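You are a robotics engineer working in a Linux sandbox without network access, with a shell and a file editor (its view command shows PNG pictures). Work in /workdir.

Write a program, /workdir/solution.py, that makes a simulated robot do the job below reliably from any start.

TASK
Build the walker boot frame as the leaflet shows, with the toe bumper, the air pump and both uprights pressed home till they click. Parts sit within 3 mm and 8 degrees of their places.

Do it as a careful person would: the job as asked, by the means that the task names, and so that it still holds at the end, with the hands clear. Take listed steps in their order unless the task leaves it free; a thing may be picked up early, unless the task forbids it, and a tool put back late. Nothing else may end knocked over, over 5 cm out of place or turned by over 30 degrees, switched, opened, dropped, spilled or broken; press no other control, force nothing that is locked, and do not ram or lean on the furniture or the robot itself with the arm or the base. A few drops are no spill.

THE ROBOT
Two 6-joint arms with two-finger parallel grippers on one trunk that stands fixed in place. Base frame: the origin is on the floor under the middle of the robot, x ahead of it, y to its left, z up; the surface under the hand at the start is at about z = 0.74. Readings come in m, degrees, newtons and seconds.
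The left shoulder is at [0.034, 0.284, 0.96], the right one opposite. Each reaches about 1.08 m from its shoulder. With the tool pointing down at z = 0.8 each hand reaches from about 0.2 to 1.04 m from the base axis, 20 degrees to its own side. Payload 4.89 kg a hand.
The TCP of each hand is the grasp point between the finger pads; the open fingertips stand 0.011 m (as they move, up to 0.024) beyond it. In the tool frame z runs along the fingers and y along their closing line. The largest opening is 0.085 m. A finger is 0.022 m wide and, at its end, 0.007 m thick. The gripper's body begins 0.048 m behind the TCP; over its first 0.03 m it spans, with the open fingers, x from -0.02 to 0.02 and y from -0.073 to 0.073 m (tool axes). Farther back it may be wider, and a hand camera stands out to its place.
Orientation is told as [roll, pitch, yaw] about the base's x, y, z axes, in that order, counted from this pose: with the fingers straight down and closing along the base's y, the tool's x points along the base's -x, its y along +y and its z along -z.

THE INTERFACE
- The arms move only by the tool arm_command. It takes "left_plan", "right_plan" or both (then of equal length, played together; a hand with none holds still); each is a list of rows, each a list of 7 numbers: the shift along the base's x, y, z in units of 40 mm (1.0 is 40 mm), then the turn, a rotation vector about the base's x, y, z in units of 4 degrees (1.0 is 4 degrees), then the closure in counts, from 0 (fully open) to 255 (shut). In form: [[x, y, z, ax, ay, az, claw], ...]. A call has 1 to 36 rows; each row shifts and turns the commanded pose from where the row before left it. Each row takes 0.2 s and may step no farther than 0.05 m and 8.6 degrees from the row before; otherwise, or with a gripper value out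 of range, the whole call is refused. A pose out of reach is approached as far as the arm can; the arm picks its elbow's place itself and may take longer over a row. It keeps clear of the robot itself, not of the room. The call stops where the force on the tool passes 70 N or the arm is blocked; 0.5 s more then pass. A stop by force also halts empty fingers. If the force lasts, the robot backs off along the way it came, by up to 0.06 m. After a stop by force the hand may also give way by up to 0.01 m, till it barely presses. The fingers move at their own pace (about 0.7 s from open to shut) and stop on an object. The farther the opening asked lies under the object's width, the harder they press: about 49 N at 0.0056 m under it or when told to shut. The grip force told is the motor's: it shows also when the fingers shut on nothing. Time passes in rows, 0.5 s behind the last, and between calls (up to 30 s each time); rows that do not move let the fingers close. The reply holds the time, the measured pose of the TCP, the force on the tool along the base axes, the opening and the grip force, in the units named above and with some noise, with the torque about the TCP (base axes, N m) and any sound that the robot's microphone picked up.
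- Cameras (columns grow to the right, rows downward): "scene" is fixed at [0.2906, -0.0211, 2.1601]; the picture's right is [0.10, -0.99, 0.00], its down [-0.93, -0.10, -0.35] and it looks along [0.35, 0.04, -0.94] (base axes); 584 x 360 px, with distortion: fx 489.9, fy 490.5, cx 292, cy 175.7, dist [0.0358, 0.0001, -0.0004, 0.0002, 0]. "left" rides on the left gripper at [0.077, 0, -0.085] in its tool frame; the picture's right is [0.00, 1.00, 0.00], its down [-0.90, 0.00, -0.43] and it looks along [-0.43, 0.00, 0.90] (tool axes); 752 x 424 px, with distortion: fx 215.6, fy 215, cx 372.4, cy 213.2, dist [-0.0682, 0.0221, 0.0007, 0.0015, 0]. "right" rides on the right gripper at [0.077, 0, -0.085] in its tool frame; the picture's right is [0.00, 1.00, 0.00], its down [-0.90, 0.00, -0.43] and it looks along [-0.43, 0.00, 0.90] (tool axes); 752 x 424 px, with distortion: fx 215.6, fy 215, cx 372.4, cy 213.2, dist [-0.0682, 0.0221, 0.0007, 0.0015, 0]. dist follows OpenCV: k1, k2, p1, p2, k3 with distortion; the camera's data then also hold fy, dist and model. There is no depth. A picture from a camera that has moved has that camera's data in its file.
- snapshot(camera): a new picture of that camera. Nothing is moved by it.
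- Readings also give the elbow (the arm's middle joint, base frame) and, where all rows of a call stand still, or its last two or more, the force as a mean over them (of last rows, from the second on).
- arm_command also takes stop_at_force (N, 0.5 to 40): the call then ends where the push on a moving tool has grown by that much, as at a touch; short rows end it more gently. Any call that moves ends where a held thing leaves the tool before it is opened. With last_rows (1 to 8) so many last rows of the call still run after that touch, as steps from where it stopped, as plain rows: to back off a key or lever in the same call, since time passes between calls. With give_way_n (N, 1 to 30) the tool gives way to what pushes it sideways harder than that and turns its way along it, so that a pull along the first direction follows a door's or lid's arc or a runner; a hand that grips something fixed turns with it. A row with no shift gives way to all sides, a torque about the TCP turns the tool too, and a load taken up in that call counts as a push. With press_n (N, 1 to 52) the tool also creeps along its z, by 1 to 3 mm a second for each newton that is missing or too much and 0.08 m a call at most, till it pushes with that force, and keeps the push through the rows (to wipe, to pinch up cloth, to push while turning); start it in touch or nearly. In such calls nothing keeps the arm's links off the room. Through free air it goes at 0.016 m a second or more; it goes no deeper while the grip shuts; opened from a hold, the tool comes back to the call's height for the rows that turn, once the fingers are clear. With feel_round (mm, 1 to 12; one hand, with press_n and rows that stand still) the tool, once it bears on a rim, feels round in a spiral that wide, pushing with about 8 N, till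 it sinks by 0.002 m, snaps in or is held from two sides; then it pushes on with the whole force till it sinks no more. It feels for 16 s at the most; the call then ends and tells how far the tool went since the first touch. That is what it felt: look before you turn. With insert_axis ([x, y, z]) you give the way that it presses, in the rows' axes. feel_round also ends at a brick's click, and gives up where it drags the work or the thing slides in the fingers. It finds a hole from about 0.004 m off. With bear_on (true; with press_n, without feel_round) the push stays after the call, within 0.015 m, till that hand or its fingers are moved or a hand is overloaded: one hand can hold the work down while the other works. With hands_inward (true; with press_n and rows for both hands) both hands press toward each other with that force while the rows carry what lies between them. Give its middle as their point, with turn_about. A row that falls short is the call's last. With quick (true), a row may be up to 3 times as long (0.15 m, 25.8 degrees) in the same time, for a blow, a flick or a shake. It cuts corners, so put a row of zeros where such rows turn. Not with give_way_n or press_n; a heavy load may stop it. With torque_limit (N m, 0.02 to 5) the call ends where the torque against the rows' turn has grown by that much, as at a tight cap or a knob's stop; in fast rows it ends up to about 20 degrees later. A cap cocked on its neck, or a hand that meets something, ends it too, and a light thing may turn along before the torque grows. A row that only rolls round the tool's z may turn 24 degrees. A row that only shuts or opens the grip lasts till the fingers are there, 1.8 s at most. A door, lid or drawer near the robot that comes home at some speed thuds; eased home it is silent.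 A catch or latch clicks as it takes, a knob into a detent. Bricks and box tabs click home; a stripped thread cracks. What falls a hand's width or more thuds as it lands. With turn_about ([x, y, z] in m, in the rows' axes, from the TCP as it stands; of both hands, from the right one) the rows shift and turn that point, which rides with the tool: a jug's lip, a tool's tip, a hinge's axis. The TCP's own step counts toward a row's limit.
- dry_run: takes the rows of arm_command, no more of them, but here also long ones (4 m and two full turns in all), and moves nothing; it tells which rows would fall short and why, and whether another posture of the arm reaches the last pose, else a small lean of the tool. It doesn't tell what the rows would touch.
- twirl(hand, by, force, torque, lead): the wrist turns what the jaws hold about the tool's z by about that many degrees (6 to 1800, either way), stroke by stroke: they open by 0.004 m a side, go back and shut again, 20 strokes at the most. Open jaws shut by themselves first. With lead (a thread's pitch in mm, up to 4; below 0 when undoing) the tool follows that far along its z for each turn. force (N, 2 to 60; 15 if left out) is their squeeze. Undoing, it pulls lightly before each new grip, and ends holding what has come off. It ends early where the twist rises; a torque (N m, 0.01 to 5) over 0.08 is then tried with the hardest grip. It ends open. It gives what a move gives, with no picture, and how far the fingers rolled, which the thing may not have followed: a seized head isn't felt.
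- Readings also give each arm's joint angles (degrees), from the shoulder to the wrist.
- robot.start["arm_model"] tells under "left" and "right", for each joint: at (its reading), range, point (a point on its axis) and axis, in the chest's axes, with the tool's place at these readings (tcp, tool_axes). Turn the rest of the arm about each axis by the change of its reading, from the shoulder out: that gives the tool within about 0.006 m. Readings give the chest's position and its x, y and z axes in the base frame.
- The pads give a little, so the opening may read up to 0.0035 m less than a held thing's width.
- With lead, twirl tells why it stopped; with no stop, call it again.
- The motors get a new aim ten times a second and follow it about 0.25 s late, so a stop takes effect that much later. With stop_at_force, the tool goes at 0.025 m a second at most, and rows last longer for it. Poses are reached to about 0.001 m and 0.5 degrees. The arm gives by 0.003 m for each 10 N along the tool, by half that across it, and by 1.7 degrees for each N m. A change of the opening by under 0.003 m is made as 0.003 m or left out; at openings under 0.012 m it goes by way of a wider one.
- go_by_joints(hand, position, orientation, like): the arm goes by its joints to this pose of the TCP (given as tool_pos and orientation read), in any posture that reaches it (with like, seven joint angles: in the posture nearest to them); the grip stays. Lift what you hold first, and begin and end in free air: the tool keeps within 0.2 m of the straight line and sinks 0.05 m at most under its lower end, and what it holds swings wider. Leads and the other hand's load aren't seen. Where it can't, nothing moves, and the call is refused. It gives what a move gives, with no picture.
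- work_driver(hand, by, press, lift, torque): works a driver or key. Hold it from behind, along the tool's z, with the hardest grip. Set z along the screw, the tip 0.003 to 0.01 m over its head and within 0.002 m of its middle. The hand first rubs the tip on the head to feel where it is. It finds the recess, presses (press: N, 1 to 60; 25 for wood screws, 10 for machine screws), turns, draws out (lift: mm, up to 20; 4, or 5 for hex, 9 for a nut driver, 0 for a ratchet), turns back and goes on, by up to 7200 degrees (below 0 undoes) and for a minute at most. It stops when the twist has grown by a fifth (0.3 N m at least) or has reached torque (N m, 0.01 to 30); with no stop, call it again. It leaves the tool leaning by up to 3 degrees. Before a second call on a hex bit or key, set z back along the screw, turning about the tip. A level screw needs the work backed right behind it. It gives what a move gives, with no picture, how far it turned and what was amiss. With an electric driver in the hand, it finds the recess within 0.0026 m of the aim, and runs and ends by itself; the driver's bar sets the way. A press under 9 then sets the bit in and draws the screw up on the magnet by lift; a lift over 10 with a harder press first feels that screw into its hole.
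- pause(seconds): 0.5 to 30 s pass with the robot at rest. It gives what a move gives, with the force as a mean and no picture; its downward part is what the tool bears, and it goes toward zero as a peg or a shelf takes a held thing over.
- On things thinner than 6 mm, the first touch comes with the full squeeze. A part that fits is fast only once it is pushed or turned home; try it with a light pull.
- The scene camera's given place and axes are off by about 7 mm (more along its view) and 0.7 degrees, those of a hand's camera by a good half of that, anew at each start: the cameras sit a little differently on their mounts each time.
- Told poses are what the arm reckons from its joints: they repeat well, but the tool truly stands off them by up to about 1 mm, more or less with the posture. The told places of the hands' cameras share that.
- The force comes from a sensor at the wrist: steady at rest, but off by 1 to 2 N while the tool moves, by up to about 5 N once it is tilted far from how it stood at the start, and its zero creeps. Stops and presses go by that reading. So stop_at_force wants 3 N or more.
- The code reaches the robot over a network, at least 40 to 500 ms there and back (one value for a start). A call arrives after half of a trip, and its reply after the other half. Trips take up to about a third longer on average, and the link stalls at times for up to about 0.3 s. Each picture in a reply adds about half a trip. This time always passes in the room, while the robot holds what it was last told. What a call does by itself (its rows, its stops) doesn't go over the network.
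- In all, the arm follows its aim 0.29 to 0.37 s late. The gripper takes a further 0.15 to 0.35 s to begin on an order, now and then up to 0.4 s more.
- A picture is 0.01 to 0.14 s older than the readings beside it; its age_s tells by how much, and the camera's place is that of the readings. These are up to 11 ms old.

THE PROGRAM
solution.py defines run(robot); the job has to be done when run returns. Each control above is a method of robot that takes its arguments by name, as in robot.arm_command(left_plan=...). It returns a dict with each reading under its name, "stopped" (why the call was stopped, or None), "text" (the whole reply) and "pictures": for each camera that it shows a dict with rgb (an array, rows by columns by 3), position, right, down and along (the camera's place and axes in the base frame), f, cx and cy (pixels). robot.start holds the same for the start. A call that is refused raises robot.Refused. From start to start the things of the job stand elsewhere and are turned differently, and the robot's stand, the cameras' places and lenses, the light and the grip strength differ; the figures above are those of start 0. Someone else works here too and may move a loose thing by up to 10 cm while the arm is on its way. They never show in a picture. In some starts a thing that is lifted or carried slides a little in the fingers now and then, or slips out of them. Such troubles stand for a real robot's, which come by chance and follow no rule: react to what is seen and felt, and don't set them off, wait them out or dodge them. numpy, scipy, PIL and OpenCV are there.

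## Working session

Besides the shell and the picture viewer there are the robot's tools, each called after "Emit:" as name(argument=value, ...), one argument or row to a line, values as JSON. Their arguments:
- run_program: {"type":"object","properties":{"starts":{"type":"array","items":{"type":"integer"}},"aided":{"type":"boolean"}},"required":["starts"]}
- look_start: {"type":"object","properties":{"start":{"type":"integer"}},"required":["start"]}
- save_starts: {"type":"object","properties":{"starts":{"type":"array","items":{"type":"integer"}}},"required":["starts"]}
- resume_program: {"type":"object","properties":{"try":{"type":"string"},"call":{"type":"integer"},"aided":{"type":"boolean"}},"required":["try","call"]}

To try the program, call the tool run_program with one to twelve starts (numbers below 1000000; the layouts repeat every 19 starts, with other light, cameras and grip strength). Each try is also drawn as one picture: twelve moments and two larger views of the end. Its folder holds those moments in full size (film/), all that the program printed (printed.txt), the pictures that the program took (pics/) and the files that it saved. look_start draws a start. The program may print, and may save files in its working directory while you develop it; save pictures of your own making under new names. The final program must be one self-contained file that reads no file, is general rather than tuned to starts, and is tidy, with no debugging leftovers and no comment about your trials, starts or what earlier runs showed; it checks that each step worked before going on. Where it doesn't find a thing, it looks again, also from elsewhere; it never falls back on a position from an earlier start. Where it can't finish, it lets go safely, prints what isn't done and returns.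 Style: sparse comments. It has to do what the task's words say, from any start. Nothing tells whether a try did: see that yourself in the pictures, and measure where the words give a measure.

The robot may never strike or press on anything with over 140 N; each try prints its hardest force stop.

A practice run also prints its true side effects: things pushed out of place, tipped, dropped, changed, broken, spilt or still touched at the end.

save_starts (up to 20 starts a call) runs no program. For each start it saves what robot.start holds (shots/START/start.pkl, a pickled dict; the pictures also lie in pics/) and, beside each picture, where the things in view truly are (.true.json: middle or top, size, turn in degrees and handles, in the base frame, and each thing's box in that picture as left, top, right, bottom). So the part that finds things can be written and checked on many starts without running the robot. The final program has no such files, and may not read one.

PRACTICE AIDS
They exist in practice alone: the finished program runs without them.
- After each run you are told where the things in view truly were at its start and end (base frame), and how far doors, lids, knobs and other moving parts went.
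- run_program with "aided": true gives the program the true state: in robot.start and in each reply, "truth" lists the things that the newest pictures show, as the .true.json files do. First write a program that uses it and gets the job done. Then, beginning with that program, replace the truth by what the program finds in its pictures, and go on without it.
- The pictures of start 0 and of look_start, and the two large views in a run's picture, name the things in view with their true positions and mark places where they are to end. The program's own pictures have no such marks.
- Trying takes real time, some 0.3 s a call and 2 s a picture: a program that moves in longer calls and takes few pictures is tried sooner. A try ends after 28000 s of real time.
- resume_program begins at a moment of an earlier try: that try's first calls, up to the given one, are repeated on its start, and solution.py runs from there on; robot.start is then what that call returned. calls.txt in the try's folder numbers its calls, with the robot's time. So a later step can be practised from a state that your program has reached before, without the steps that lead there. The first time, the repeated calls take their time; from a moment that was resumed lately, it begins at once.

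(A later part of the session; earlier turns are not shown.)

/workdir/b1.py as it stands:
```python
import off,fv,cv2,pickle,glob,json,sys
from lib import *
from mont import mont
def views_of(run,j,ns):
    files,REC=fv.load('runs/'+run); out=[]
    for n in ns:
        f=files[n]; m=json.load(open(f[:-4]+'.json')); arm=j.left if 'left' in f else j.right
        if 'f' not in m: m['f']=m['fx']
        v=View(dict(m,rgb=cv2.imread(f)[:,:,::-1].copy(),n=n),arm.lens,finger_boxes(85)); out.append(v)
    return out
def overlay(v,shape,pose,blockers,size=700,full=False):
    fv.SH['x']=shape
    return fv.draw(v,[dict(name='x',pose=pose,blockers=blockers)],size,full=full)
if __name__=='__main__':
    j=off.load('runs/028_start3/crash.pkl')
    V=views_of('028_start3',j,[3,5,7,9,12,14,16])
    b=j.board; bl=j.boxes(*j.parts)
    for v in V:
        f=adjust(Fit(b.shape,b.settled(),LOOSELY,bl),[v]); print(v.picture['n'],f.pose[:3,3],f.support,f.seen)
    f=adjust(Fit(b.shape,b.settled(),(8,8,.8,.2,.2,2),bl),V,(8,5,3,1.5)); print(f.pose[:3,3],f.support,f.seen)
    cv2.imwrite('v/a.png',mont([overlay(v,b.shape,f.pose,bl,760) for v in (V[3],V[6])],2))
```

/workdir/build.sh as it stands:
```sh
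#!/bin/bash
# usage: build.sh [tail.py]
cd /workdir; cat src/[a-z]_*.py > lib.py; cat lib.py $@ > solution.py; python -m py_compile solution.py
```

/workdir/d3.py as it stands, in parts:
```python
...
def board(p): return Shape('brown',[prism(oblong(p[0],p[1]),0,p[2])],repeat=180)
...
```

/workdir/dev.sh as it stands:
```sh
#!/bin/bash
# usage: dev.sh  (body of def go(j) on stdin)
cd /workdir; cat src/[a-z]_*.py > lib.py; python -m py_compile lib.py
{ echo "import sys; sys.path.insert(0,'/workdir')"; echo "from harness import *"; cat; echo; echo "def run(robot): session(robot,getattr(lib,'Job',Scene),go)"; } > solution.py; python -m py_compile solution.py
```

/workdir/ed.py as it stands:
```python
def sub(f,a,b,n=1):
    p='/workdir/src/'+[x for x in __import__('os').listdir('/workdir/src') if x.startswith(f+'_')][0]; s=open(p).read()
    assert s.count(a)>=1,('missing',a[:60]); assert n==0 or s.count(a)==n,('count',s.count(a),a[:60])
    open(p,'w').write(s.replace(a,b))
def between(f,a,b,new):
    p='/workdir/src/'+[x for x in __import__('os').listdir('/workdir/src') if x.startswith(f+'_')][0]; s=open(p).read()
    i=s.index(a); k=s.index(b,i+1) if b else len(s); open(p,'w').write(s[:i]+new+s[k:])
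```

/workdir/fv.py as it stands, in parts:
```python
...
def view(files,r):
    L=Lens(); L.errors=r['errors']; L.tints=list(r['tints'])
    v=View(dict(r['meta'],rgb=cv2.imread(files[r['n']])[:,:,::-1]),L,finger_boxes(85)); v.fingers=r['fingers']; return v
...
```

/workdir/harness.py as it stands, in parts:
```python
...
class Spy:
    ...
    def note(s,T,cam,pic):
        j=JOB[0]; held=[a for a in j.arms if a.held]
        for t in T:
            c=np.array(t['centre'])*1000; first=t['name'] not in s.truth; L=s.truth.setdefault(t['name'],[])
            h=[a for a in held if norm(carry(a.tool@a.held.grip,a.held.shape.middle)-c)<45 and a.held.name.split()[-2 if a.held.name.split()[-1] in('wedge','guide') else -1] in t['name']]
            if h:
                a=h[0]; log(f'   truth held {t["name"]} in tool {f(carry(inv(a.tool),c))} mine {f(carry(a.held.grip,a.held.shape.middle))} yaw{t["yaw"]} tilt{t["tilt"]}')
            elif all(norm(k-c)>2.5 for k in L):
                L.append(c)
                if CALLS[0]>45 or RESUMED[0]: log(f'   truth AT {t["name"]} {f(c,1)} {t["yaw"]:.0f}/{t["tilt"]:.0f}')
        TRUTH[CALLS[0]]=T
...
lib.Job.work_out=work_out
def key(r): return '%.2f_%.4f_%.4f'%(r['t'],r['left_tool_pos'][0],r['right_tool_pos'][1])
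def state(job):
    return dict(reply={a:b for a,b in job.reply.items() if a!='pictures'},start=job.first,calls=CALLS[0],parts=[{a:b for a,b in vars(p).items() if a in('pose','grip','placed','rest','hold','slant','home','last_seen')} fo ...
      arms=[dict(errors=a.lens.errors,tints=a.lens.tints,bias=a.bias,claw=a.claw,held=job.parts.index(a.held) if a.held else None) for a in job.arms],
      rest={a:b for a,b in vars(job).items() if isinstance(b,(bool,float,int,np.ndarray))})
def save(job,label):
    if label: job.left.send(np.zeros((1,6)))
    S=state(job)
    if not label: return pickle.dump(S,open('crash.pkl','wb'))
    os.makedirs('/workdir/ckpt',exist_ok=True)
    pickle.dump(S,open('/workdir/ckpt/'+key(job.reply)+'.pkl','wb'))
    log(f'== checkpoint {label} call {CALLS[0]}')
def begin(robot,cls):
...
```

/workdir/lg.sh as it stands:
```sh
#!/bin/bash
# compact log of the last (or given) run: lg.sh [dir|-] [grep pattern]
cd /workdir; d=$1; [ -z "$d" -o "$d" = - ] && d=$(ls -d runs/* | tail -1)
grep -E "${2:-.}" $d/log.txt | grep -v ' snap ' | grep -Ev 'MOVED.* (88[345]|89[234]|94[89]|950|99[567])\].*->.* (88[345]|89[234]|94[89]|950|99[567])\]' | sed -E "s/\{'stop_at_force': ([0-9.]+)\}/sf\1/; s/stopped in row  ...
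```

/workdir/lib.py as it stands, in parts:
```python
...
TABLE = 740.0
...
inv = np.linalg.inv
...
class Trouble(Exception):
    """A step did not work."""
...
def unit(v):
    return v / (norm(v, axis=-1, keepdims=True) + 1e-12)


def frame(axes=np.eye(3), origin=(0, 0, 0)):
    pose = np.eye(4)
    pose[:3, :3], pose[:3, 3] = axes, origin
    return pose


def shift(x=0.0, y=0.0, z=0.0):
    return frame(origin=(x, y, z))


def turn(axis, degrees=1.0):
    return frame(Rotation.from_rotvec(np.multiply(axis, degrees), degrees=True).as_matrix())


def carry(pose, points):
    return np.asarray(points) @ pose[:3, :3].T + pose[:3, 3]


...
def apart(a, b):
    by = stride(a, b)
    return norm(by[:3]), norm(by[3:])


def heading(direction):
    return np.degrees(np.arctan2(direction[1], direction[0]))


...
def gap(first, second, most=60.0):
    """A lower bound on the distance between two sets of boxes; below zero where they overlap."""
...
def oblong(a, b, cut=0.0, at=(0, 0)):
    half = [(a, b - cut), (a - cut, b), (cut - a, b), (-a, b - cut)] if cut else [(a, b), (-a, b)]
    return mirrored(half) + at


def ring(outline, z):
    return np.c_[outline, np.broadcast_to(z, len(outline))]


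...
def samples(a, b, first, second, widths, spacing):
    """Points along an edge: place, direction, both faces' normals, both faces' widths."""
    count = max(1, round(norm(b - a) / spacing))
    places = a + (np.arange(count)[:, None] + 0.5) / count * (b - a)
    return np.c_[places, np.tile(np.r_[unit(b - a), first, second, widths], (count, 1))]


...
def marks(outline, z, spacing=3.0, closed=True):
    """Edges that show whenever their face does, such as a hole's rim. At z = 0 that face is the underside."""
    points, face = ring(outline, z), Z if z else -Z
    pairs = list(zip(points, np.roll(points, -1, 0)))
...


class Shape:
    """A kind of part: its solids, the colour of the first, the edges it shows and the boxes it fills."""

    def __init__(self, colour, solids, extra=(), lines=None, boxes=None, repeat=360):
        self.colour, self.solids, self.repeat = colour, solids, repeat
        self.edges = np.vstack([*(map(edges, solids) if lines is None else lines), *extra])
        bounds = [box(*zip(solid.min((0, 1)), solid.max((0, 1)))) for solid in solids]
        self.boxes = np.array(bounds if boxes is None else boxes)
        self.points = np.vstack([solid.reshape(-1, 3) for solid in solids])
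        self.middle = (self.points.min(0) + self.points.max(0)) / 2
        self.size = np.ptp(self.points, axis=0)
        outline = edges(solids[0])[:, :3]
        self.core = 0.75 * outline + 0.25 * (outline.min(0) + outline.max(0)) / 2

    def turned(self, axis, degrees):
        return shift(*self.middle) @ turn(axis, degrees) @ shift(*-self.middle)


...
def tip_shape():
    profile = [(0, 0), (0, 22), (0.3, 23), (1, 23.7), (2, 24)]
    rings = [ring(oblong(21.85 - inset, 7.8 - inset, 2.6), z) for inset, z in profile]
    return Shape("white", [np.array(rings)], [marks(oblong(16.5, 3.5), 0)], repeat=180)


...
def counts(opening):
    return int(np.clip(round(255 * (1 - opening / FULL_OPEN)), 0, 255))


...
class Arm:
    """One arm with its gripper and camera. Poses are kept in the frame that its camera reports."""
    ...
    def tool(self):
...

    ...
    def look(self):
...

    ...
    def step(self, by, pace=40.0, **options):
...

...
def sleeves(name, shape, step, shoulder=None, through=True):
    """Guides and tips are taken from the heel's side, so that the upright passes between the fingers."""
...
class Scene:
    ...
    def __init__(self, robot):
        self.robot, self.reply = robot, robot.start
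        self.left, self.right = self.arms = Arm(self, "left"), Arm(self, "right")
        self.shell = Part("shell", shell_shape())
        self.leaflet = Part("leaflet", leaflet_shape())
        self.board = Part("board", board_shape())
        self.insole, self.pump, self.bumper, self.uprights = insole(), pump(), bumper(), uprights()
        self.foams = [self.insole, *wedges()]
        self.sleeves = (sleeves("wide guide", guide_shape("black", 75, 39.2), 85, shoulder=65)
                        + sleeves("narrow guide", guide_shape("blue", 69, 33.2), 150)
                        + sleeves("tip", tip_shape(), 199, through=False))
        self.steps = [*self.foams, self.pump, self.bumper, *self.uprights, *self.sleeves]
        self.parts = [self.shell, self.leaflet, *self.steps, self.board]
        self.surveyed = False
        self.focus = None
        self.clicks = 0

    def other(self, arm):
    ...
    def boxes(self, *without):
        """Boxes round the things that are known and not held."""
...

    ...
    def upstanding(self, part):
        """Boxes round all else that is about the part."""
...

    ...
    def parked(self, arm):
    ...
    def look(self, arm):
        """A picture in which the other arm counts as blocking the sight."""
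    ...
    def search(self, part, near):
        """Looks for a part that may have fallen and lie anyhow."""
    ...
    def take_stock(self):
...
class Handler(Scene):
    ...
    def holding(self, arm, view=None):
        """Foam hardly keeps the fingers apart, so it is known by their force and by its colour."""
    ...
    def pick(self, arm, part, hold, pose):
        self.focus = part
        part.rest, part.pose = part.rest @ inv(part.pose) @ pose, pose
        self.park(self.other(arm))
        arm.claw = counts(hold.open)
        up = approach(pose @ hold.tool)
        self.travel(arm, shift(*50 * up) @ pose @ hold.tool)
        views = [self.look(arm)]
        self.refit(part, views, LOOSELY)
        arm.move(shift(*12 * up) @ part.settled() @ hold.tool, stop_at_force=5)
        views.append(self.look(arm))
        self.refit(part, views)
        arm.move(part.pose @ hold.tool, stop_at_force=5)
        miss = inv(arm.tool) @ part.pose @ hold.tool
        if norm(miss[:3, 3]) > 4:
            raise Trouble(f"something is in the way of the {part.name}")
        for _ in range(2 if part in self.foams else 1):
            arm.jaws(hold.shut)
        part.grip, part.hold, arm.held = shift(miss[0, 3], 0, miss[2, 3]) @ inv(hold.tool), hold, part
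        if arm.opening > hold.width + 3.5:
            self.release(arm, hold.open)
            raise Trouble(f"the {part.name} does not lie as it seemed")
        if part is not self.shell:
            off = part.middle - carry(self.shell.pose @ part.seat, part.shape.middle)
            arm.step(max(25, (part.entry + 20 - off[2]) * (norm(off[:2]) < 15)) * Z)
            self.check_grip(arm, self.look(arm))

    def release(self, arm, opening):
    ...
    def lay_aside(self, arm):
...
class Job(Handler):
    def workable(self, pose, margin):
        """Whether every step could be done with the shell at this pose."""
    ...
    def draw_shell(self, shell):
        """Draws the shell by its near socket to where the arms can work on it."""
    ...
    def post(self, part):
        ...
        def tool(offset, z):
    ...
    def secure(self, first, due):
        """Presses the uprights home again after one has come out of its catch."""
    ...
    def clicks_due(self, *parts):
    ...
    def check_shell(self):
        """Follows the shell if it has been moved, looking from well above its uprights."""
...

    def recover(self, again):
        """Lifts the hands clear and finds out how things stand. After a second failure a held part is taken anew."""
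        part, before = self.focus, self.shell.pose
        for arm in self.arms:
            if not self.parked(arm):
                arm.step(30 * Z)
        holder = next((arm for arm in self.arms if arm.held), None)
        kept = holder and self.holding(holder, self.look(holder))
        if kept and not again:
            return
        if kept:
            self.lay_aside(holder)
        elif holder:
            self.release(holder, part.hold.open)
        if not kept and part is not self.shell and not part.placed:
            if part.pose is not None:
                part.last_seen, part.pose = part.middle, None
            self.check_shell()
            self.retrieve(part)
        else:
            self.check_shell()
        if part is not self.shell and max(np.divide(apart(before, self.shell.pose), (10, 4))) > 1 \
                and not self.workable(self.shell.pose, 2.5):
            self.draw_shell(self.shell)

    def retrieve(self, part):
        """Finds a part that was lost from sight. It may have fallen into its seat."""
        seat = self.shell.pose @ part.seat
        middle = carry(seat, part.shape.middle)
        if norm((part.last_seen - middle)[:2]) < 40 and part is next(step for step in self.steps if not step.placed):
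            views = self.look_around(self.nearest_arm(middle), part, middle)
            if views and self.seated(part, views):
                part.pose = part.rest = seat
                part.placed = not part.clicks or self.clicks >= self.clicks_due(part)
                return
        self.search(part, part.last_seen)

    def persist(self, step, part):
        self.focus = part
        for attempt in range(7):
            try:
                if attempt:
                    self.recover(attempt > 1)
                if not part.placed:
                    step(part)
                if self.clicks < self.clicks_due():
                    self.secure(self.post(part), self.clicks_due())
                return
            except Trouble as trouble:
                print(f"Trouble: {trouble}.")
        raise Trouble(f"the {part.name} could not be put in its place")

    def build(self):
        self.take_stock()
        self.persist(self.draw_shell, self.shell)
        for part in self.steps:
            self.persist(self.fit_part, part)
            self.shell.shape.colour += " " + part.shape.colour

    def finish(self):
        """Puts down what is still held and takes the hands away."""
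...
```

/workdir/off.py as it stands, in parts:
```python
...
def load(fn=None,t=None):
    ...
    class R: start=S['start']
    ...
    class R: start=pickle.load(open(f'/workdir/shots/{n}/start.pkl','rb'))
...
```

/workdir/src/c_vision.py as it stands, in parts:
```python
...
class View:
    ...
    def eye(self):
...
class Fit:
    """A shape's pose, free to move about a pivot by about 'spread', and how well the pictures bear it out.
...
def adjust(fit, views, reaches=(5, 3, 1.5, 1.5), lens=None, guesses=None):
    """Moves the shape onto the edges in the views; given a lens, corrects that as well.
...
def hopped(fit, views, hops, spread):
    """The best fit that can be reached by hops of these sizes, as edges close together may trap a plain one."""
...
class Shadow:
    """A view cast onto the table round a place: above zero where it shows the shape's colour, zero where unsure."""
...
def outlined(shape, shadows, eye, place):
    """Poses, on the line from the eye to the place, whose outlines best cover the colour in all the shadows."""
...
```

```bash
cd /workdir && python - <<'E'
from ed import *
between('f',"    def work_out(self","    def search(",'''    def lowered(self, part, pose):
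        """The pose at the height at which the part rests on what is under it."""
        pose, ground = shift(z=TABLE - carry(pose, part.shape.points)[:, 2].min()) @ pose, self.ground(part)
        foot = part.shape.boxes @ np.diag([0.98, 0.98, 0.98, 1])
        return next(lifted for lifted in (shift(z=z) @ pose for z in itertools.count()) if gap(lifted @ foot, ground) > -0.7)

    def work_out(self, part, views, eye, place):
        """How a part lies that the eye saw in front of the place, as a fit. Most lie flat on one of their faces."""
        shape, blockers = part.shape, self.boxes(self.board)
        half = 110 + 0.8 * shape.size.max()
        shadows = [Shadow(view, shape, self.upstanding(part), place, half, half / 130) for view in views]

        def best(poses, spread):
            fits = [adjust(Fit(shape, pose, spread, blockers), views) for pose in poses]
            fits = sorted(fits, key=merit)[-3:]
            return max((hopped(fit, views, (4, 4, 0, 0, 0, 0), spread) for fit in fits), key=merit)

        def merit(fit):
            return fit.seen * (fit.support - 0.4)

        flips = [np.eye(4), *(shape.turned(axis, 180) for axis in (X, Y, Z))]
        free = best([pose @ flip for pose in outlined(shape, shadows, eye, place) for flip in flips], (3, 3, 3, 6, 6, 6))
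        along = free.pose[:3, int(abs(free.pose[2, 0]) > 0.7)]
        middle = shift(*carry(free.pose, shape.middle)) @ turn(Z, heading(along))
        flat = best([self.lowered(part, middle @ frame(spin) @ shift(*-shape.middle))
                     for spin in Rotation.create_group("O").as_matrix()], (4, 4, 1, 0.05, 0.05, 4))
        return flat if flat.support > free.support - 0.06 else free

''')
E
./build.sh; python s5.py 036_start1022 'near tip' 506,508,510,512,515 536,538,540,542,544
```

```text
506,508,510,512,515 [801.1  92.8 740. ] [794.5  95.4 756.6] [ -0.   -0.  109.3] 0.47 243 tinge 0.49 3s
536,538,540,542,544 [716.   30.6 740. ] [707.6  36.6 755.1] [ 90.   -0.  -89.6] 0.70 298 tinge 0.49 3s
```

View /workdir/v/a.png

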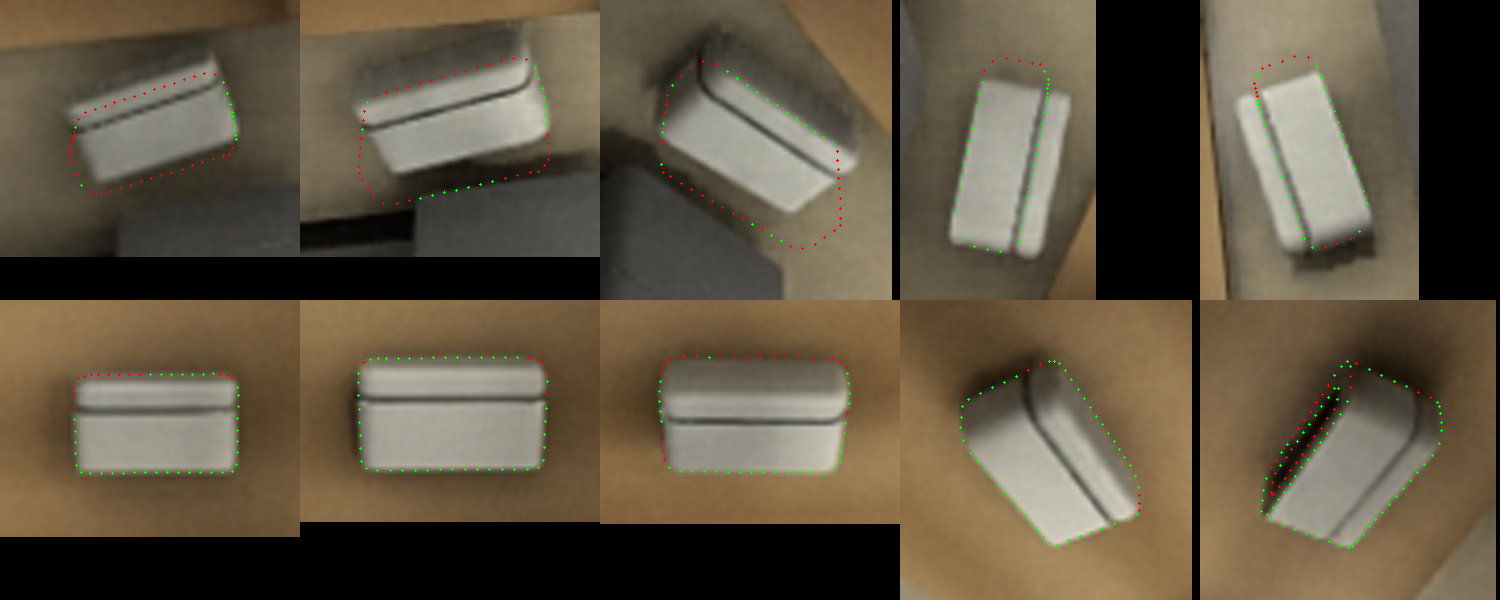

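```bash
cd /workdir && python - <<'E'
from ed import *
between('f',"    def lowered(self","    def work_out(",'''    def lowered(self, part, pose):
        """The level pose at the height at which the part rests on what is under its middle portion."""
        pose, ground = shift(z=TABLE - carry(pose, part.shape.points)[:, 2].min()) @ pose, self.ground(part)
        middle = shift(*carry(pose, part.shape.middle))
        foot = middle @ np.diag([0.6, 0.6, 1, 1]) @ inv(middle) @ pose @ part.shape.boxes
        return shift(z=next(z for z in itertools.count() if gap(shift(z=z) @ foot, ground) > -0.7)) @ pose

''')
sub('b','''class Shape:''','''def band(outline, z):
    """A line that runs round the sides."""
    points = ring(outline, z)
    return np.vstack([samples(a, b, *[unit(np.cross(b - a, Z))] * 2, (0, 0), 3)
                      for a, b in zip(points, np.roll(points, -1, 0))])


class Shape:''')
sub('b','''    return Shape("white", [np.array(rings)], [marks(oblong(16.5, 3.5), 0)], repeat=180)''','''    groove = [band(rings[0][:, :2], z) for z in (15.3, 16.7)]
    return Shape("white", [np.array(rings)], [marks(oblong(16.5, 3.5), 0), *groove], repeat=180)''')
E
./build.sh; python s5.py 036_start1022 'near tip' 506,508,510,512,515 536,538,540,542,544; cat > t2.py <<'E'
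from b1 import *
import lib
np.set_printoptions(precision=2,suppress=True,linewidth=150)
D=[]
for run in ('036_start1015','036_start1016','036_start1017','036_start1021','036_start1022'):
    files,REC=fv.load('runs/'+run)
    for r in REC:
        if 'tip' in r['name'] and r['caller'] in('aim_from_aside','seated','grip'): D.append((r,fv.view(files,r)))
def shape(z,h,prof,a=21.85,b=7.8):
    rings=[ring(oblong(a-i,b-i,2.6),zz) for i,zz in prof]
    return Shape("white",[np.array(rings)],[marks(oblong(16.5,3.5),0),*([band(rings[0][:,:2],z+s*h) for s in(-1,1)] if z else [])],repeat=180)
P0=[(0,0),(0,22),(.3,23),(1,23.7),(2,24)]
for z,h,prof in [(0,0,P0),(15,.7,P0),(15.5,.7,P0),(16,.7,P0),(16.5,.7,P0),(16,.5,P0),(16,.9,P0),(16,.7,[(0,0),(0,21),(.4,22.5),(1.3,23.6),(2.5,24)])]:
    s=shape(z,h,prof); out={}
    for r,v in D:
        f=adjust(Fit(s,r['rigid'],r['spread'][:6],r['blockers'],r['pivot']),[v]); out.setdefault(r['caller'],[]).append((f.support,f.seen))
    print(z,h,{k:np.mean(v,0) for k,v in out.items()})
E
python t2.py
```

```text
506,508,510,512,515 [801.1  92.8 740. ] [800.3  97.  747.4] [ 90.   0. 109.] 0.50 557 tinge -0.14 4s
536,538,540,542,544 [716.   30.6 740. ] [707.5  36.6 755.1] [ 90.   -0.  -89.9] 0.64 456 tinge 0.48 4s
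0 0 {'grip': array([ 0.78, 36.21]), 'aim_from_aside': array([ 0.9, 33.1]), 'seated': array([ 0.7 , 52.69])}
15 0.7 {'grip': array([ 0.72, 48.54]), 'aim_from_aside': array([ 0.8, 44.1]), 'seated': array([ 0.68, 66.85])}
15.5 0.7 {'grip': array([ 0.73, 48.62]), 'aim_from_aside': array([ 0.82, 44.1 ]), 'seated': array([ 0.67, 66.62])}
16 0.7 {'grip': array([ 0.76, 48.87]), 'aim_from_aside': array([ 0.84, 44.2 ]), 'seated': array([ 0.69, 66.  ])}
16.5 0.7 {'grip': array([ 0.79, 48.81]), 'aim_from_aside': array([ 0.84, 44.4 ]), 'seated': array([ 0.71, 66.69])}
16 0.5 {'grip': array([ 0.75, 48.65]), 'aim_from_aside': array([ 0.89, 44.1 ]), 'seated': array([ 0.69, 66.85])}
16 0.9 {'grip': array([ 0.75, 48.65]), 'aim_from_aside': array([ 0.81, 44.2 ]), 'seated': array([ 0.71, 65.15])}
16 0.7 {'grip': array([ 0.78, 49.  ]), 'aim_from_aside': array([ 0.86, 44.2 ]), 'seated': array([ 0.71, 67.46])}
```

```bash
cd /workdir && python - <<'E'
from ed import *
sub('b','for z in (15.3, 16.7)]','for z in (15.7, 16.8)]')
sub('b','profile = [(0, 0), (0, 22), (0.3, 23), (1, 23.7), (2, 24)]','profile = [(0, 0), (0, 21), (0.4, 22.5), (1.3, 23.6), (2.5, 24)]')
between('f',"        def best(poses, spread):","    def search(",'''        def best(poses, spread):
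            fits = (adjust(Fit(shape, pose, spread, blockers), views) for pose in poses)
            return max(fits, key=lambda fit: fit.seen * (fit.support - 0.4))

        flips = [np.eye(4), *(shape.turned(axis, 180) for axis in (X, Y, Z))]
        free = best([pose @ flip for pose in outlined(shape, shadows, eye, place) for flip in flips], (3, 3, 3, 6, 6, 6))
        middle = shift(*carry(free.pose, shape.middle)) @ turn(Z, heading(free.pose[:3, int(abs(free.pose[2, 0]) > 0.7)]))
        flat = best([self.lowered(part, shift(x, y) @ middle @ frame(spin) @ shift(*-shape.middle))
                     for spin in Rotation.create_group("O").as_matrix() for x in (-7, 0, 7) for y in (-7, 0, 7)],
                    (4, 4, 1, 0.05, 0.05, 4))
        return flat if flat.support > free.support - 0.06 else free

''')
E
./build.sh; python s5.py 036_start1022 'near tip' 506,508,510,512,515 536,538,540,542,544
```

```text
506,508,510,512,515 [801.1  92.8 740. ] [793.8  90.4 747.2] [-90.    0.  108.4] 0.54 413 tinge 0.33 9s
536,538,540,542,544 [716.   30.6 740. ] [707.6  36.6 755.2] [-90.    0.   90.3] 0.68 454 tinge 0.50 9s
```

View /workdir/v/a.png

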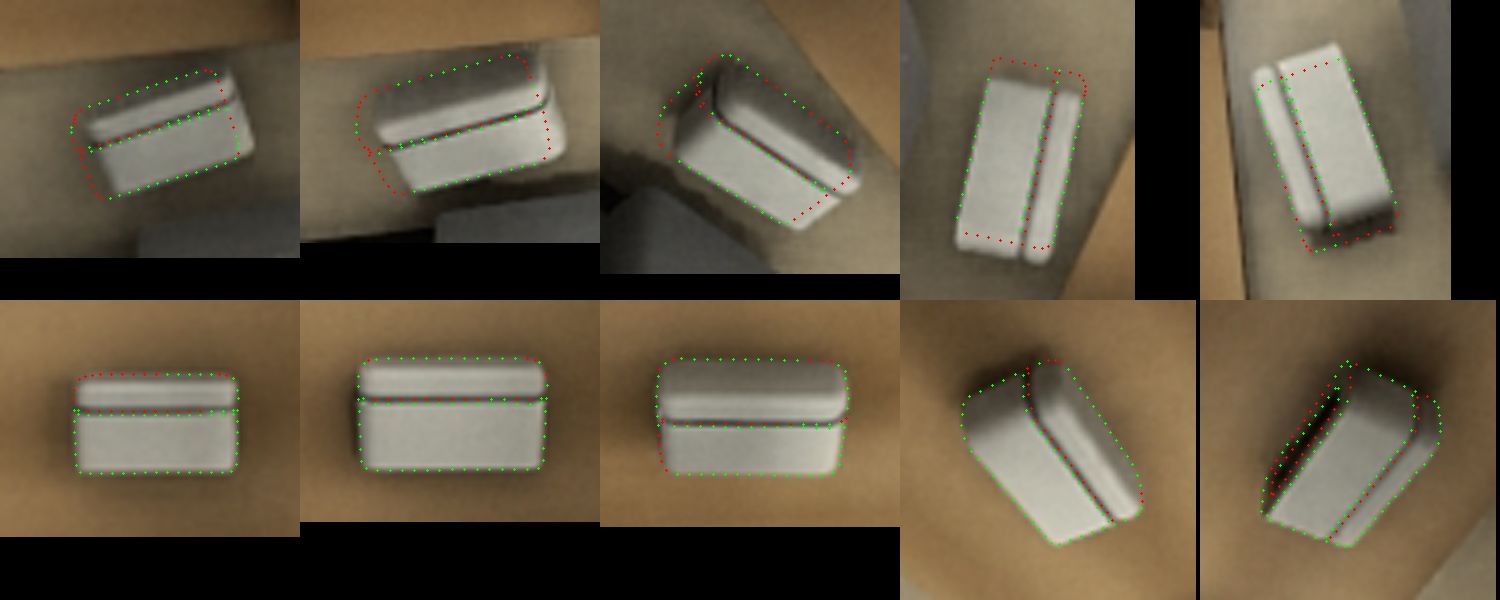

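```bash
cd /workdir && cat > t3.py <<'E'
from b1 import *
import lib
np.set_printoptions(precision=1,suppress=True)
run='036_start1022'; j=off.load(f'runs/{run}/crash.pkl'); p=j.sleeves[-1]; p.pose=None; p.placed=False; p.grip=None
V=views_of(run,j,[506,508,510,512,515]); s=p.shape; bl=j.boxes(j.board)
_a=lib.adjust; R=[]
def adj(f,*a,**k): R.append(f); return _a(f,*a,**k)
lib.adjust=adj
j.work_out(p,V,V[0].eye,np.array([801.1,92.8,740]))
for L in (R[:16],R[16:]):
  for f in sorted(L,key=lambda f:-f.seen*(f.support-.4))[:4]: print(carry(f.first,s.middle),carry(f.pose,s.middle),Rotation.from_matrix(f.pose[:3,:3]).as_euler('xyz',degrees=True),'%.2f'%f.support,f.seen)
  print()
P=shift(792,95,748)@turn(Z,109)@turn(X,-90)@shift(*-s.middle)
f=adjust(Fit(s,P,(4,4,1,.05,.05,4),bl),V); print(carry(f.pose,s.middle),f.support,f.seen,j.board.pose[:3,3],heading(j.board.pose[:3,0]))
E
python t3.py
```

```text
[792.7  95.3 752. ] [792.4  94.5 753.9] [ 31.5   0.6 -70.6] 0.42 300
[792.7  95.3 752. ] [792.4  94.5 753.9] [ 31.5   0.6 -70.6] 0.42 300
[792.7  95.3 752. ] [792.4  94.5 753.9] [-31.5  -0.6 109.4] 0.42 300
[792.7  95.3 752. ] [792.4  94.5 753.9] [-31.5  -0.6 109.4] 0.42 300

[792.4  94.5 747.8] [792.6  94.5 746.8] [ 90.   -0.  -71.2] 0.72 413
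[792.4  94.5 747.8] [792.6  94.5 746.8] [-90.    0.  108.8] 0.72 413
[792.4 101.5 747.8] [792.5  95.3 746.6] [ 90.   -0.  -71.2] 0.69 414
[792.4 101.5 747.8] [792.5  95.3 746.6] [-90.    0.  108.8] 0.69 414

[792.6  94.5 746.8] 0.7199104 413 [720.2  28.2 740.1] -84.09588532687613
```

```bash
cd /workdir && python - <<'E'
from ed import *
sub('f','''            return max(fits, key=lambda fit: fit.seen * (fit.support - 0.4))
''','''            return hopped(max(fits, key=lambda fit: fit.seen * (fit.support - 0.4)), views, (6, 6, 0, 0, 0, 0), spread)
''')
# attempts
between('h',"    def recover(self, again):","    def retrieve(",'''    def recover(self, again):
        """Lifts the hands clear and finds out how things stand. A part that fails 'again' in one grip is taken anew."""
        part, before = self.focus, self.shell.pose
        for arm in self.arms:
            if not self.parked(arm):
                arm.step(30 * Z)
        holder = next((arm for arm in self.arms if arm.held), None)
        kept = holder and self.holding(holder, self.look(holder))
        if kept and not again:
            return
        if kept:
            self.lay_aside(holder)
        elif holder:
            self.release(holder, part.hold.open)
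        if not kept and part is not self.shell and not part.placed:
            if part.pose is not None:
                part.last_seen, part.pose = part.middle, None
            self.check_shell()
            self.retrieve(part)
        else:
            self.check_shell()
        if part is not self.shell and max(np.divide(apart(before, self.shell.pose), (10, 4))) > 1 \\
                and not self.workable(self.shell.pose, 2.5):
            self.draw_shell(self.shell)

''')
between('h',"    def persist(self","    def build(",'''    def persist(self, step, part):
        self.focus, failed = part, []
        for attempt in range(14):
            try:
                if attempt:
                    self.recover(failed[-2:] == [self.picks] * 2)
                if not part.placed:
                    step(part)
                if self.clicks < self.clicks_due():
                    self.secure(self.post(part), self.clicks_due())
                return
            except Trouble as trouble:
                print(f"Trouble: {trouble}.")
                failed.append(self.picks)
        raise Trouble(f"the {part.name} could not be put in its place")

''')
sub('f',"        self.clicks = 0\n","        self.clicks = self.picks = 0\n")
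sub('g',"        self.focus = part\n","        self.focus, self.picks = part, self.picks + 1\n")
E
./build.sh; python s5.py 036_start1022 'near tip' 506,508,510,512,515
cat > drop2.txt <<'E'
import random
ARMED=[None,0]
_send=lib.Arm.send
def send(self,strides,**o):
    if self.held is ARMED[0] and self.held and ARMED[1]>0 and len(strides)>3 and np.abs(strides).sum()>60 and not o and random.random()<P:
            k=max(1,int(random.uniform(.05,.98)*len(strides))); ARMED[1]-=1; c=self.claw
            _send(self,strides[:k]); log('!! DROP at',pp(self.tool@self.held.grip))
            self.claw=counts(self.held.hold.open+3); _send(self,np.zeros((3,6))); self.claw=c; _send(self,np.zeros((3,6)))
            return 'the held thing left the tool'
    return _send(self,strides,**o)
lib.Arm.send=send
def go(j):
    lib.print=lambda *a: log('!!',*a)
    random.seed(int(j.reply['left_tool_pos'][0]*1e4)+SEED)
    if not j.surveyed:
        j.take_stock(); j.persist(j.draw_shell,j.shell); save(j,'shell')
    for p in j.steps:
        if p.placed: continue
        ARMED[:]=p,N(p)
        try:
            j.persist(j.fit_part,p); j.shell.shape.colour+=' '+p.shape.colour; save(j,p.name)
        except Trouble as e:
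            log('!! STOPPED',e); print('STOPPED',e); pickle.dump(state(j),open('stop_%s.pkl'%p.name.replace(' ','_'),'wb'))
            if p not in j.sleeves: break
            j.finish()
        if p.name==LAST: save(j,''); return
    save(j,''); log('END'); j.finish(); print('missing',[p.name for p in j.steps if not p.placed])
E
{ cat drop2.txt; echo "SEED=0; P=.6; LAST=''; N=lambda p: 3"; } | ./dev.sh
```

```text
506,508,510,512,515 [801.1  92.8 740. ] [792.6  94.5 746.8] [-90.    0.  108.8] 0.72 413 tinge 0.47 10s
```

Emit:
resume_program(
  try="036_start1021",
  call=269,
  aided=true,
)

```text
start 1021: the program ran to its end; ended at 5356 s after 1813 calls; force stops 0; side effects: wb narrow0 on the floor; picture: runs/037_start1021/film.png
truly, at the start (base frame, m): boot shell middle [0.932, 0.047, 0.787], turned -82.0 degrees; foam insole middle [0.72, -0.071, 0.762], turned -86.0 degrees; green heel wedge middle [0.787, 0.434, 0.744], turned -80.0 degrees; yellow heel wedge middle [0.928, 0.328, 0.744], turned -78.0 degrees; red heel wedge middle [0.692, 0.463, 0.744], turned -87.0 degrees; wide strap guide middle [0.695, -0.348, 0.754], turned -99.0 degrees; narrow strap guide middle [0.791, -0.275, 0.754], turned -85.0 degrees; upright tip middle [0.851, -0.311, 0.752], turned -89.0 degrees; wide strap guide middle [0.748, -0.268, 0.754], turned -90.0 degrees; narrow strap guide middle [0.983, -0.345, 0.754], turned -100.0 degrees; upright tip middle [0.952, -0.266, 0.752], turned -125.0 degrees; toe bumper middle [0.904, -0.174, 0.758], turned -82.0 degrees; air pump middle [0.839, 0.29, 0.757], turned -103.0 degrees; boot upright middle [0.664, 0.206, 0.761], turned 4.0 degrees; boot upright middle [0.74, 0.211, 0.761], turned 4.0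 degrees; boot parts board middle [0.711, 0.061, 0.749], turned -86.0 degrees
truly, at the end (base frame, m): boot shell middle [0.893, 0.081, 0.787], turned -79.0 degrees; foam insole middle [0.894, 0.074, 0.776], turned -78.0 degrees; green heel wedge middle [0.884, 0.123, 0.784], turned -78.0 degrees; yellow heel wedge middle [0.881, 0.137, 0.793], turned -78.0 degrees; red heel wedge middle [0.878, 0.15, 0.802], turned -79.0 degrees; wide strap guide middle [0.824, 0.114, 0.884], turned -79.0 degrees; narrow strap guide middle [0.625, -0.121, 0.008], turned 68.0 degrees; upright tip middle [0.943, 0.139, 0.996], turned -78.0 degrees; wide strap guide middle [0.943, 0.138, 0.884], turned -79.0 degrees; narrow strap guide middle [0.943, 0.138, 0.949], turned -79.0 degrees; upright tip middle [0.824, 0.114, 0.996], turned -78.0 degrees; toe bumper middle [0.922, -0.064, 0.79], turned -79.0 degrees; air pump middle [0.863, 0.224, 0.817], turned 90.0 degrees; boot upright middle [0.824, 0.114, 0.893], turned -79.0 degrees; boot upright middle [0.943, 0.139, 0.893], turned -78.0 degrees
STOPPED the near narrow guide could not be put in its place
missing ['near narrow guide']
```

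```bash
cd /workdir; W=125 ./lg.sh runs/037_start1021 '!!|checkpoint|>> (secure|lay_aside)|<< work_out|truth AT (wide|narrow|upright tip)|Error' | grep -v "was stopped: the held" | sed 's/== checkpoint /OK /; s/ strap guide//; s/truth AT/AT/; s/!! Trouble: the/!!/' | awk '/AT/{a=$0; next} /work_out/{print a; a=""} {print}' | grep -v '^$' | head -110; ls fallen | wc -l
```

```text
!! DROP at [748.6 -268.1 852.5][-0.1 -0.2 -90.2]
 AT upright tip [952.0 -266.0 752.0] -125/0
<< work_out [748.1 -269.3 768.3][180.0 0 90.2] sup0.89 n630
OK far wide guide call 323
OK near wide guide call 348
!! DROP at [939.5 -306.6 940.7][4.1 2.1 66.7]
 AT narrow [894.0 -337.0 748.0] 32/90
<< work_out [886.9 -327.0 748.3][-90.0 0 -147.6] sup0.88 n488
OK far narrow guide call 417
!! DROP at [812.0 -194.1 1035.7][-0.1 0.1 -84.5]
 AT narrow [625.0 -121.0 8.0] 68/90
<< work_out [919.7 42.3 785.8][-90.0 0 -142.9] sup0.16 n364
<< work_out [939.4 23.9 805.9][180.0 0 118.5] sup0.22 n457
<< work_out [927.5 2.6 768.8][-83.9 5.0 -69.1] sup0.50 n92
<< work_out [901.5 43.3 785.7][-90.0 0 -129.0] sup0.14 n413
<< work_out [944.0 27.5 785.6][-90.0 0 124.6] sup0.12 n447
<< work_out [927.4 31.3 751.7][86.7 47.5 6.5] sup0.58 n43
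<< work_out [925.2 23.0 789.0][90.0 0 -146.4] sup0.26 n416
<< work_out [940.1 28.7 784.8][90.0 0 -121.2] sup0.22 n423
<< work_out [563.1 293.7 774.4][5.9 -90.0 134.4] sup0.22 n477
!! near narrow guide was not found.
<< work_out [921.2 43.7 785.0][90.0 0 37.4] sup0.15 n379
<< work_out [919.7 41.4 785.6][90.0 0 34.8] sup0.18 n490
<< work_out [950.1 -0.1 776.4][0 0 68.6] sup0.21 n424
<< work_out [899.9 41.0 793.1][90.0 0 84.0] sup0.17 n459
<< work_out [903.2 13.6 813.8][-166.0 -90.0 27.8] sup0.31 n263
<< work_out [556.7 293.0 774.1][-35.8 -90.0 166.9] sup0.24 n496
!! near narrow guide was not found.
<< work_out [936.6 17.0 784.3][90.0 0 -147.6] sup0.16 n405
<< work_out [921.5 43.7 785.0][90.0 0 37.3] sup0.15 n363
<< work_out [934.3 21.7 803.6][-180.0 0 114.4] sup0.20 n402
<< work_out [936.3 27.9 787.2][90.0 0 -112.9] sup0.15 n433
<< work_out [931.3 24.7 777.5][0 0 -48.4] sup0.15 n473
<< work_out [924.1 13.9 784.8][-90.0 0 7.8] sup0.31 n361
<< work_out [967.1 7.8 780.1][-90.0 0 101.5] sup0.44 n312
<< work_out [937.3 28.5 785.5][90.0 0 -101.5] sup0.23 n437
<< work_out [555.6 331.2 774.1][138.8 90.0 -67.3] sup0.21 n449
!! near narrow guide was not found.
<< work_out [931.2 21.7 787.6][90.0 0 -139.4] sup0.16 n460
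<< work_out [931.1 20.0 787.0][-90.0 0 27.9] sup0.17 n497
<< work_out [930.3 22.5 787.5][90.0 0 -142.1] sup0.17 n343
<< work_out [917.4 54.1 785.1][90.0 0 31.5] sup0.14 n426
<< work_out [934.5 24.2 786.6][90.0 0 -133.2] sup0.18 n376
<< work_out [920.6 31.1 785.3][90.0 0 172.5] sup0.22 n344
<< work_out [945.5 12.2 812.9][-177.9 90.0 101.8] sup0.43 n221
<< work_out [924.3 11.3 755.4][99.7 -53.4 176.7] sup0.52 n69
<< work_out [580.7 256.8 774.6][-76.3 -90.0 21.6] sup0.22 n508
!! near narrow guide was not found.
<< work_out [927.0 25.0 783.8][-90.0 0 -137.5] sup0.16 n376
<< work_out [928.8 20.5 812.1][-167.4 -90.0 123.5] sup0.11 n366
<< work_out [922.9 30.8 785.5][90.0 0 41.1] sup0.15 n299
<< work_out [941.1 29.0 787.9][90.0 0 -117.0] sup0.19 n430
<< work_out [919.6 43.1 796.7][90.0 0 -74.8] sup0.28 n590
<< work_out [920.9 36.1 784.8][90.0 0 -169.3] sup0.27 n338
<< work_out [582.4 258.4 773.5][50.5 -90.0 -101.1] sup0.22 n513
!! near narrow guide was not found.
<< work_out [918.8 24.3 811.5][109.3 -90.0 28.4] sup0.10 n359
<< work_out [931.8 22.1 785.3][-90.0 0 39.5] sup0.17 n371
<< work_out [921.4 36.0 785.2][90.0 0 32.6] sup0.14 n306
<< work_out [937.2 28.8 786.8][90.0 0 -111.6] sup0.17 n447
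<< work_out [930.4 24.3 787.1][90.0 0 -144.5] sup0.17 n522
<< work_out [955.0 44.4 760.9][127.5 33.4 -37.1] sup0.70 n51
<< work_out [538.2 254.0 774.8][1.9 -90.0 -163.7] sup0.19 n509
!! near narrow guide was not found.
<< work_out [921.2 43.9 785.3][90.0 0 38.6] sup0.17 n393
<< work_out [963.9 -10.1 813.3][8.4 90.0 -78.3] sup0.33 n315
<< work_out [922.8 30.7 785.0][90.0 0 40.3] sup0.13 n283
<< work_out [944.4 28.0 786.7][90.0 0 -117.2] sup0.17 n439
<< work_out [899.2 27.8 812.2][-165.9 -90.0 -79.5] sup0.28 n383
<< work_out [931.7 36.2 814.8][151.8 -90.0 -93.6] sup0.21 n447
<< work_out [556.7 295.6 775.5][-24.7 -90.0 158.2] sup0.21 n507
!! near narrow guide was not found.
<< work_out [915.0 43.3 787.7][90.0 0 35.9] sup0.18 n442
<< work_out [951.4 2.1 775.3][171.9 20.1 76.9] sup0.30 n193
<< work_out [913.2 42.5 787.0][90.0 0 41.3] sup0.17 n394
<< work_out [911.5 60.8 771.2][95.8 5.3 16.2] sup0.66 n108
<< work_out [912.4 46.1 787.8][90.0 0 40.3] sup0.17 n404
<< work_out [929.7 2.4 781.5][-90.0 0 -3.2] sup0.28 n289
<< work_out [935.0 27.0 787.6][90.0 0 -128.5] sup0.25 n351
<< work_out [933.8 36.0 785.5][90.0 0 -96.2] sup0.23 n408
<< work_out [560.0 294.0 775.4][48.7 90.0 -7.7] sup0.25 n508
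!! near narrow guide was not found.
<< work_out [961.2 -38.1 813.4][-142.2 90.0 -60.8] sup0.27 n314
<< work_out [899.4 36.5 786.0][-90.0 0 -136.1] sup0.15 n353
<< work_out [919.3 42.2 786.3][90.0 0 35.9] sup0.17 n359
<< work_out [913.4 39.8 787.7][90.0 0 56.9] sup0.16 n415
<< work_out [923.8 24.6 812.6][-106.6 -90.0 69.3] sup0.22 n345
<< work_out [909.1 6.3 813.7][115.9 -90.0 116.6] sup0.25 n334
<< work_out [913.1 51.0 786.7][90.0 0 39.0] sup0.23 n408
<< work_out [563.6 343.2 773.3][169.4 -90.0 -109.4] sup0.19 n471
!! near narrow guide was not found.
<< work_out [931.2 21.4 787.5][-90.0 0 39.7] sup0.18 n467
<< work_out [912.7 42.9 787.9][-90.0 0 -130.8] sup0.17 n462
<< work_out [934.4 -7.2 778.8][90.0 0 168.1] sup0.20 n323
<< work_out [939.3 16.9 776.6][0 0.0 91.6] sup0.21 n471
<< work_out [916.2 46.1 785.2][90.0 0 35.1] sup0.15 n497
<< work_out [531.3 -320.0 773.2][122.0 -90.0 20.5] sup0.10 n440
<< work_out [923.7 14.9 785.3][-90.0 0 9.1] sup0.31 n297
<< work_out [929.1 20.1 812.7][-157.3 90.0 51.9] sup0.25 n336
<< work_out [917.9 32.2 814.0][-134.4 90.0 125.4] sup0.22 n407
<< work_out [573.9 306.9 774.1][100.1 -90.0 -14.2] sup0.25 n434
!! near narrow guide was not found.
<< work_out [946.8 22.9 789.2][90.0 0 -122.5] sup0.15 n479
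<< work_out [929.9 12.9 768.7][99.1 0.8 103.6] sup0.85 n71
<< work_out [943.1 14.1 785.2][90.0 0 -124.0] sup0.18 n370
<< work_out [928.2 21.9 814.4][-173.4 -90.0 -150.7] sup0.15 n494
<< work_out [926.3 28.0 777.7][0 0 144.6] sup0.22 n464
<< work_out [922.8 16.2 817.5][39.8 -90.0 165.8] sup0.31 n262
<< work_out [931.4 38.9 776.6][0 0 117.0] sup0.27 n408
<< work_out [580.4 313.5 773.3][160.8 -90.0 -167.7] sup0.24 n379
116
```

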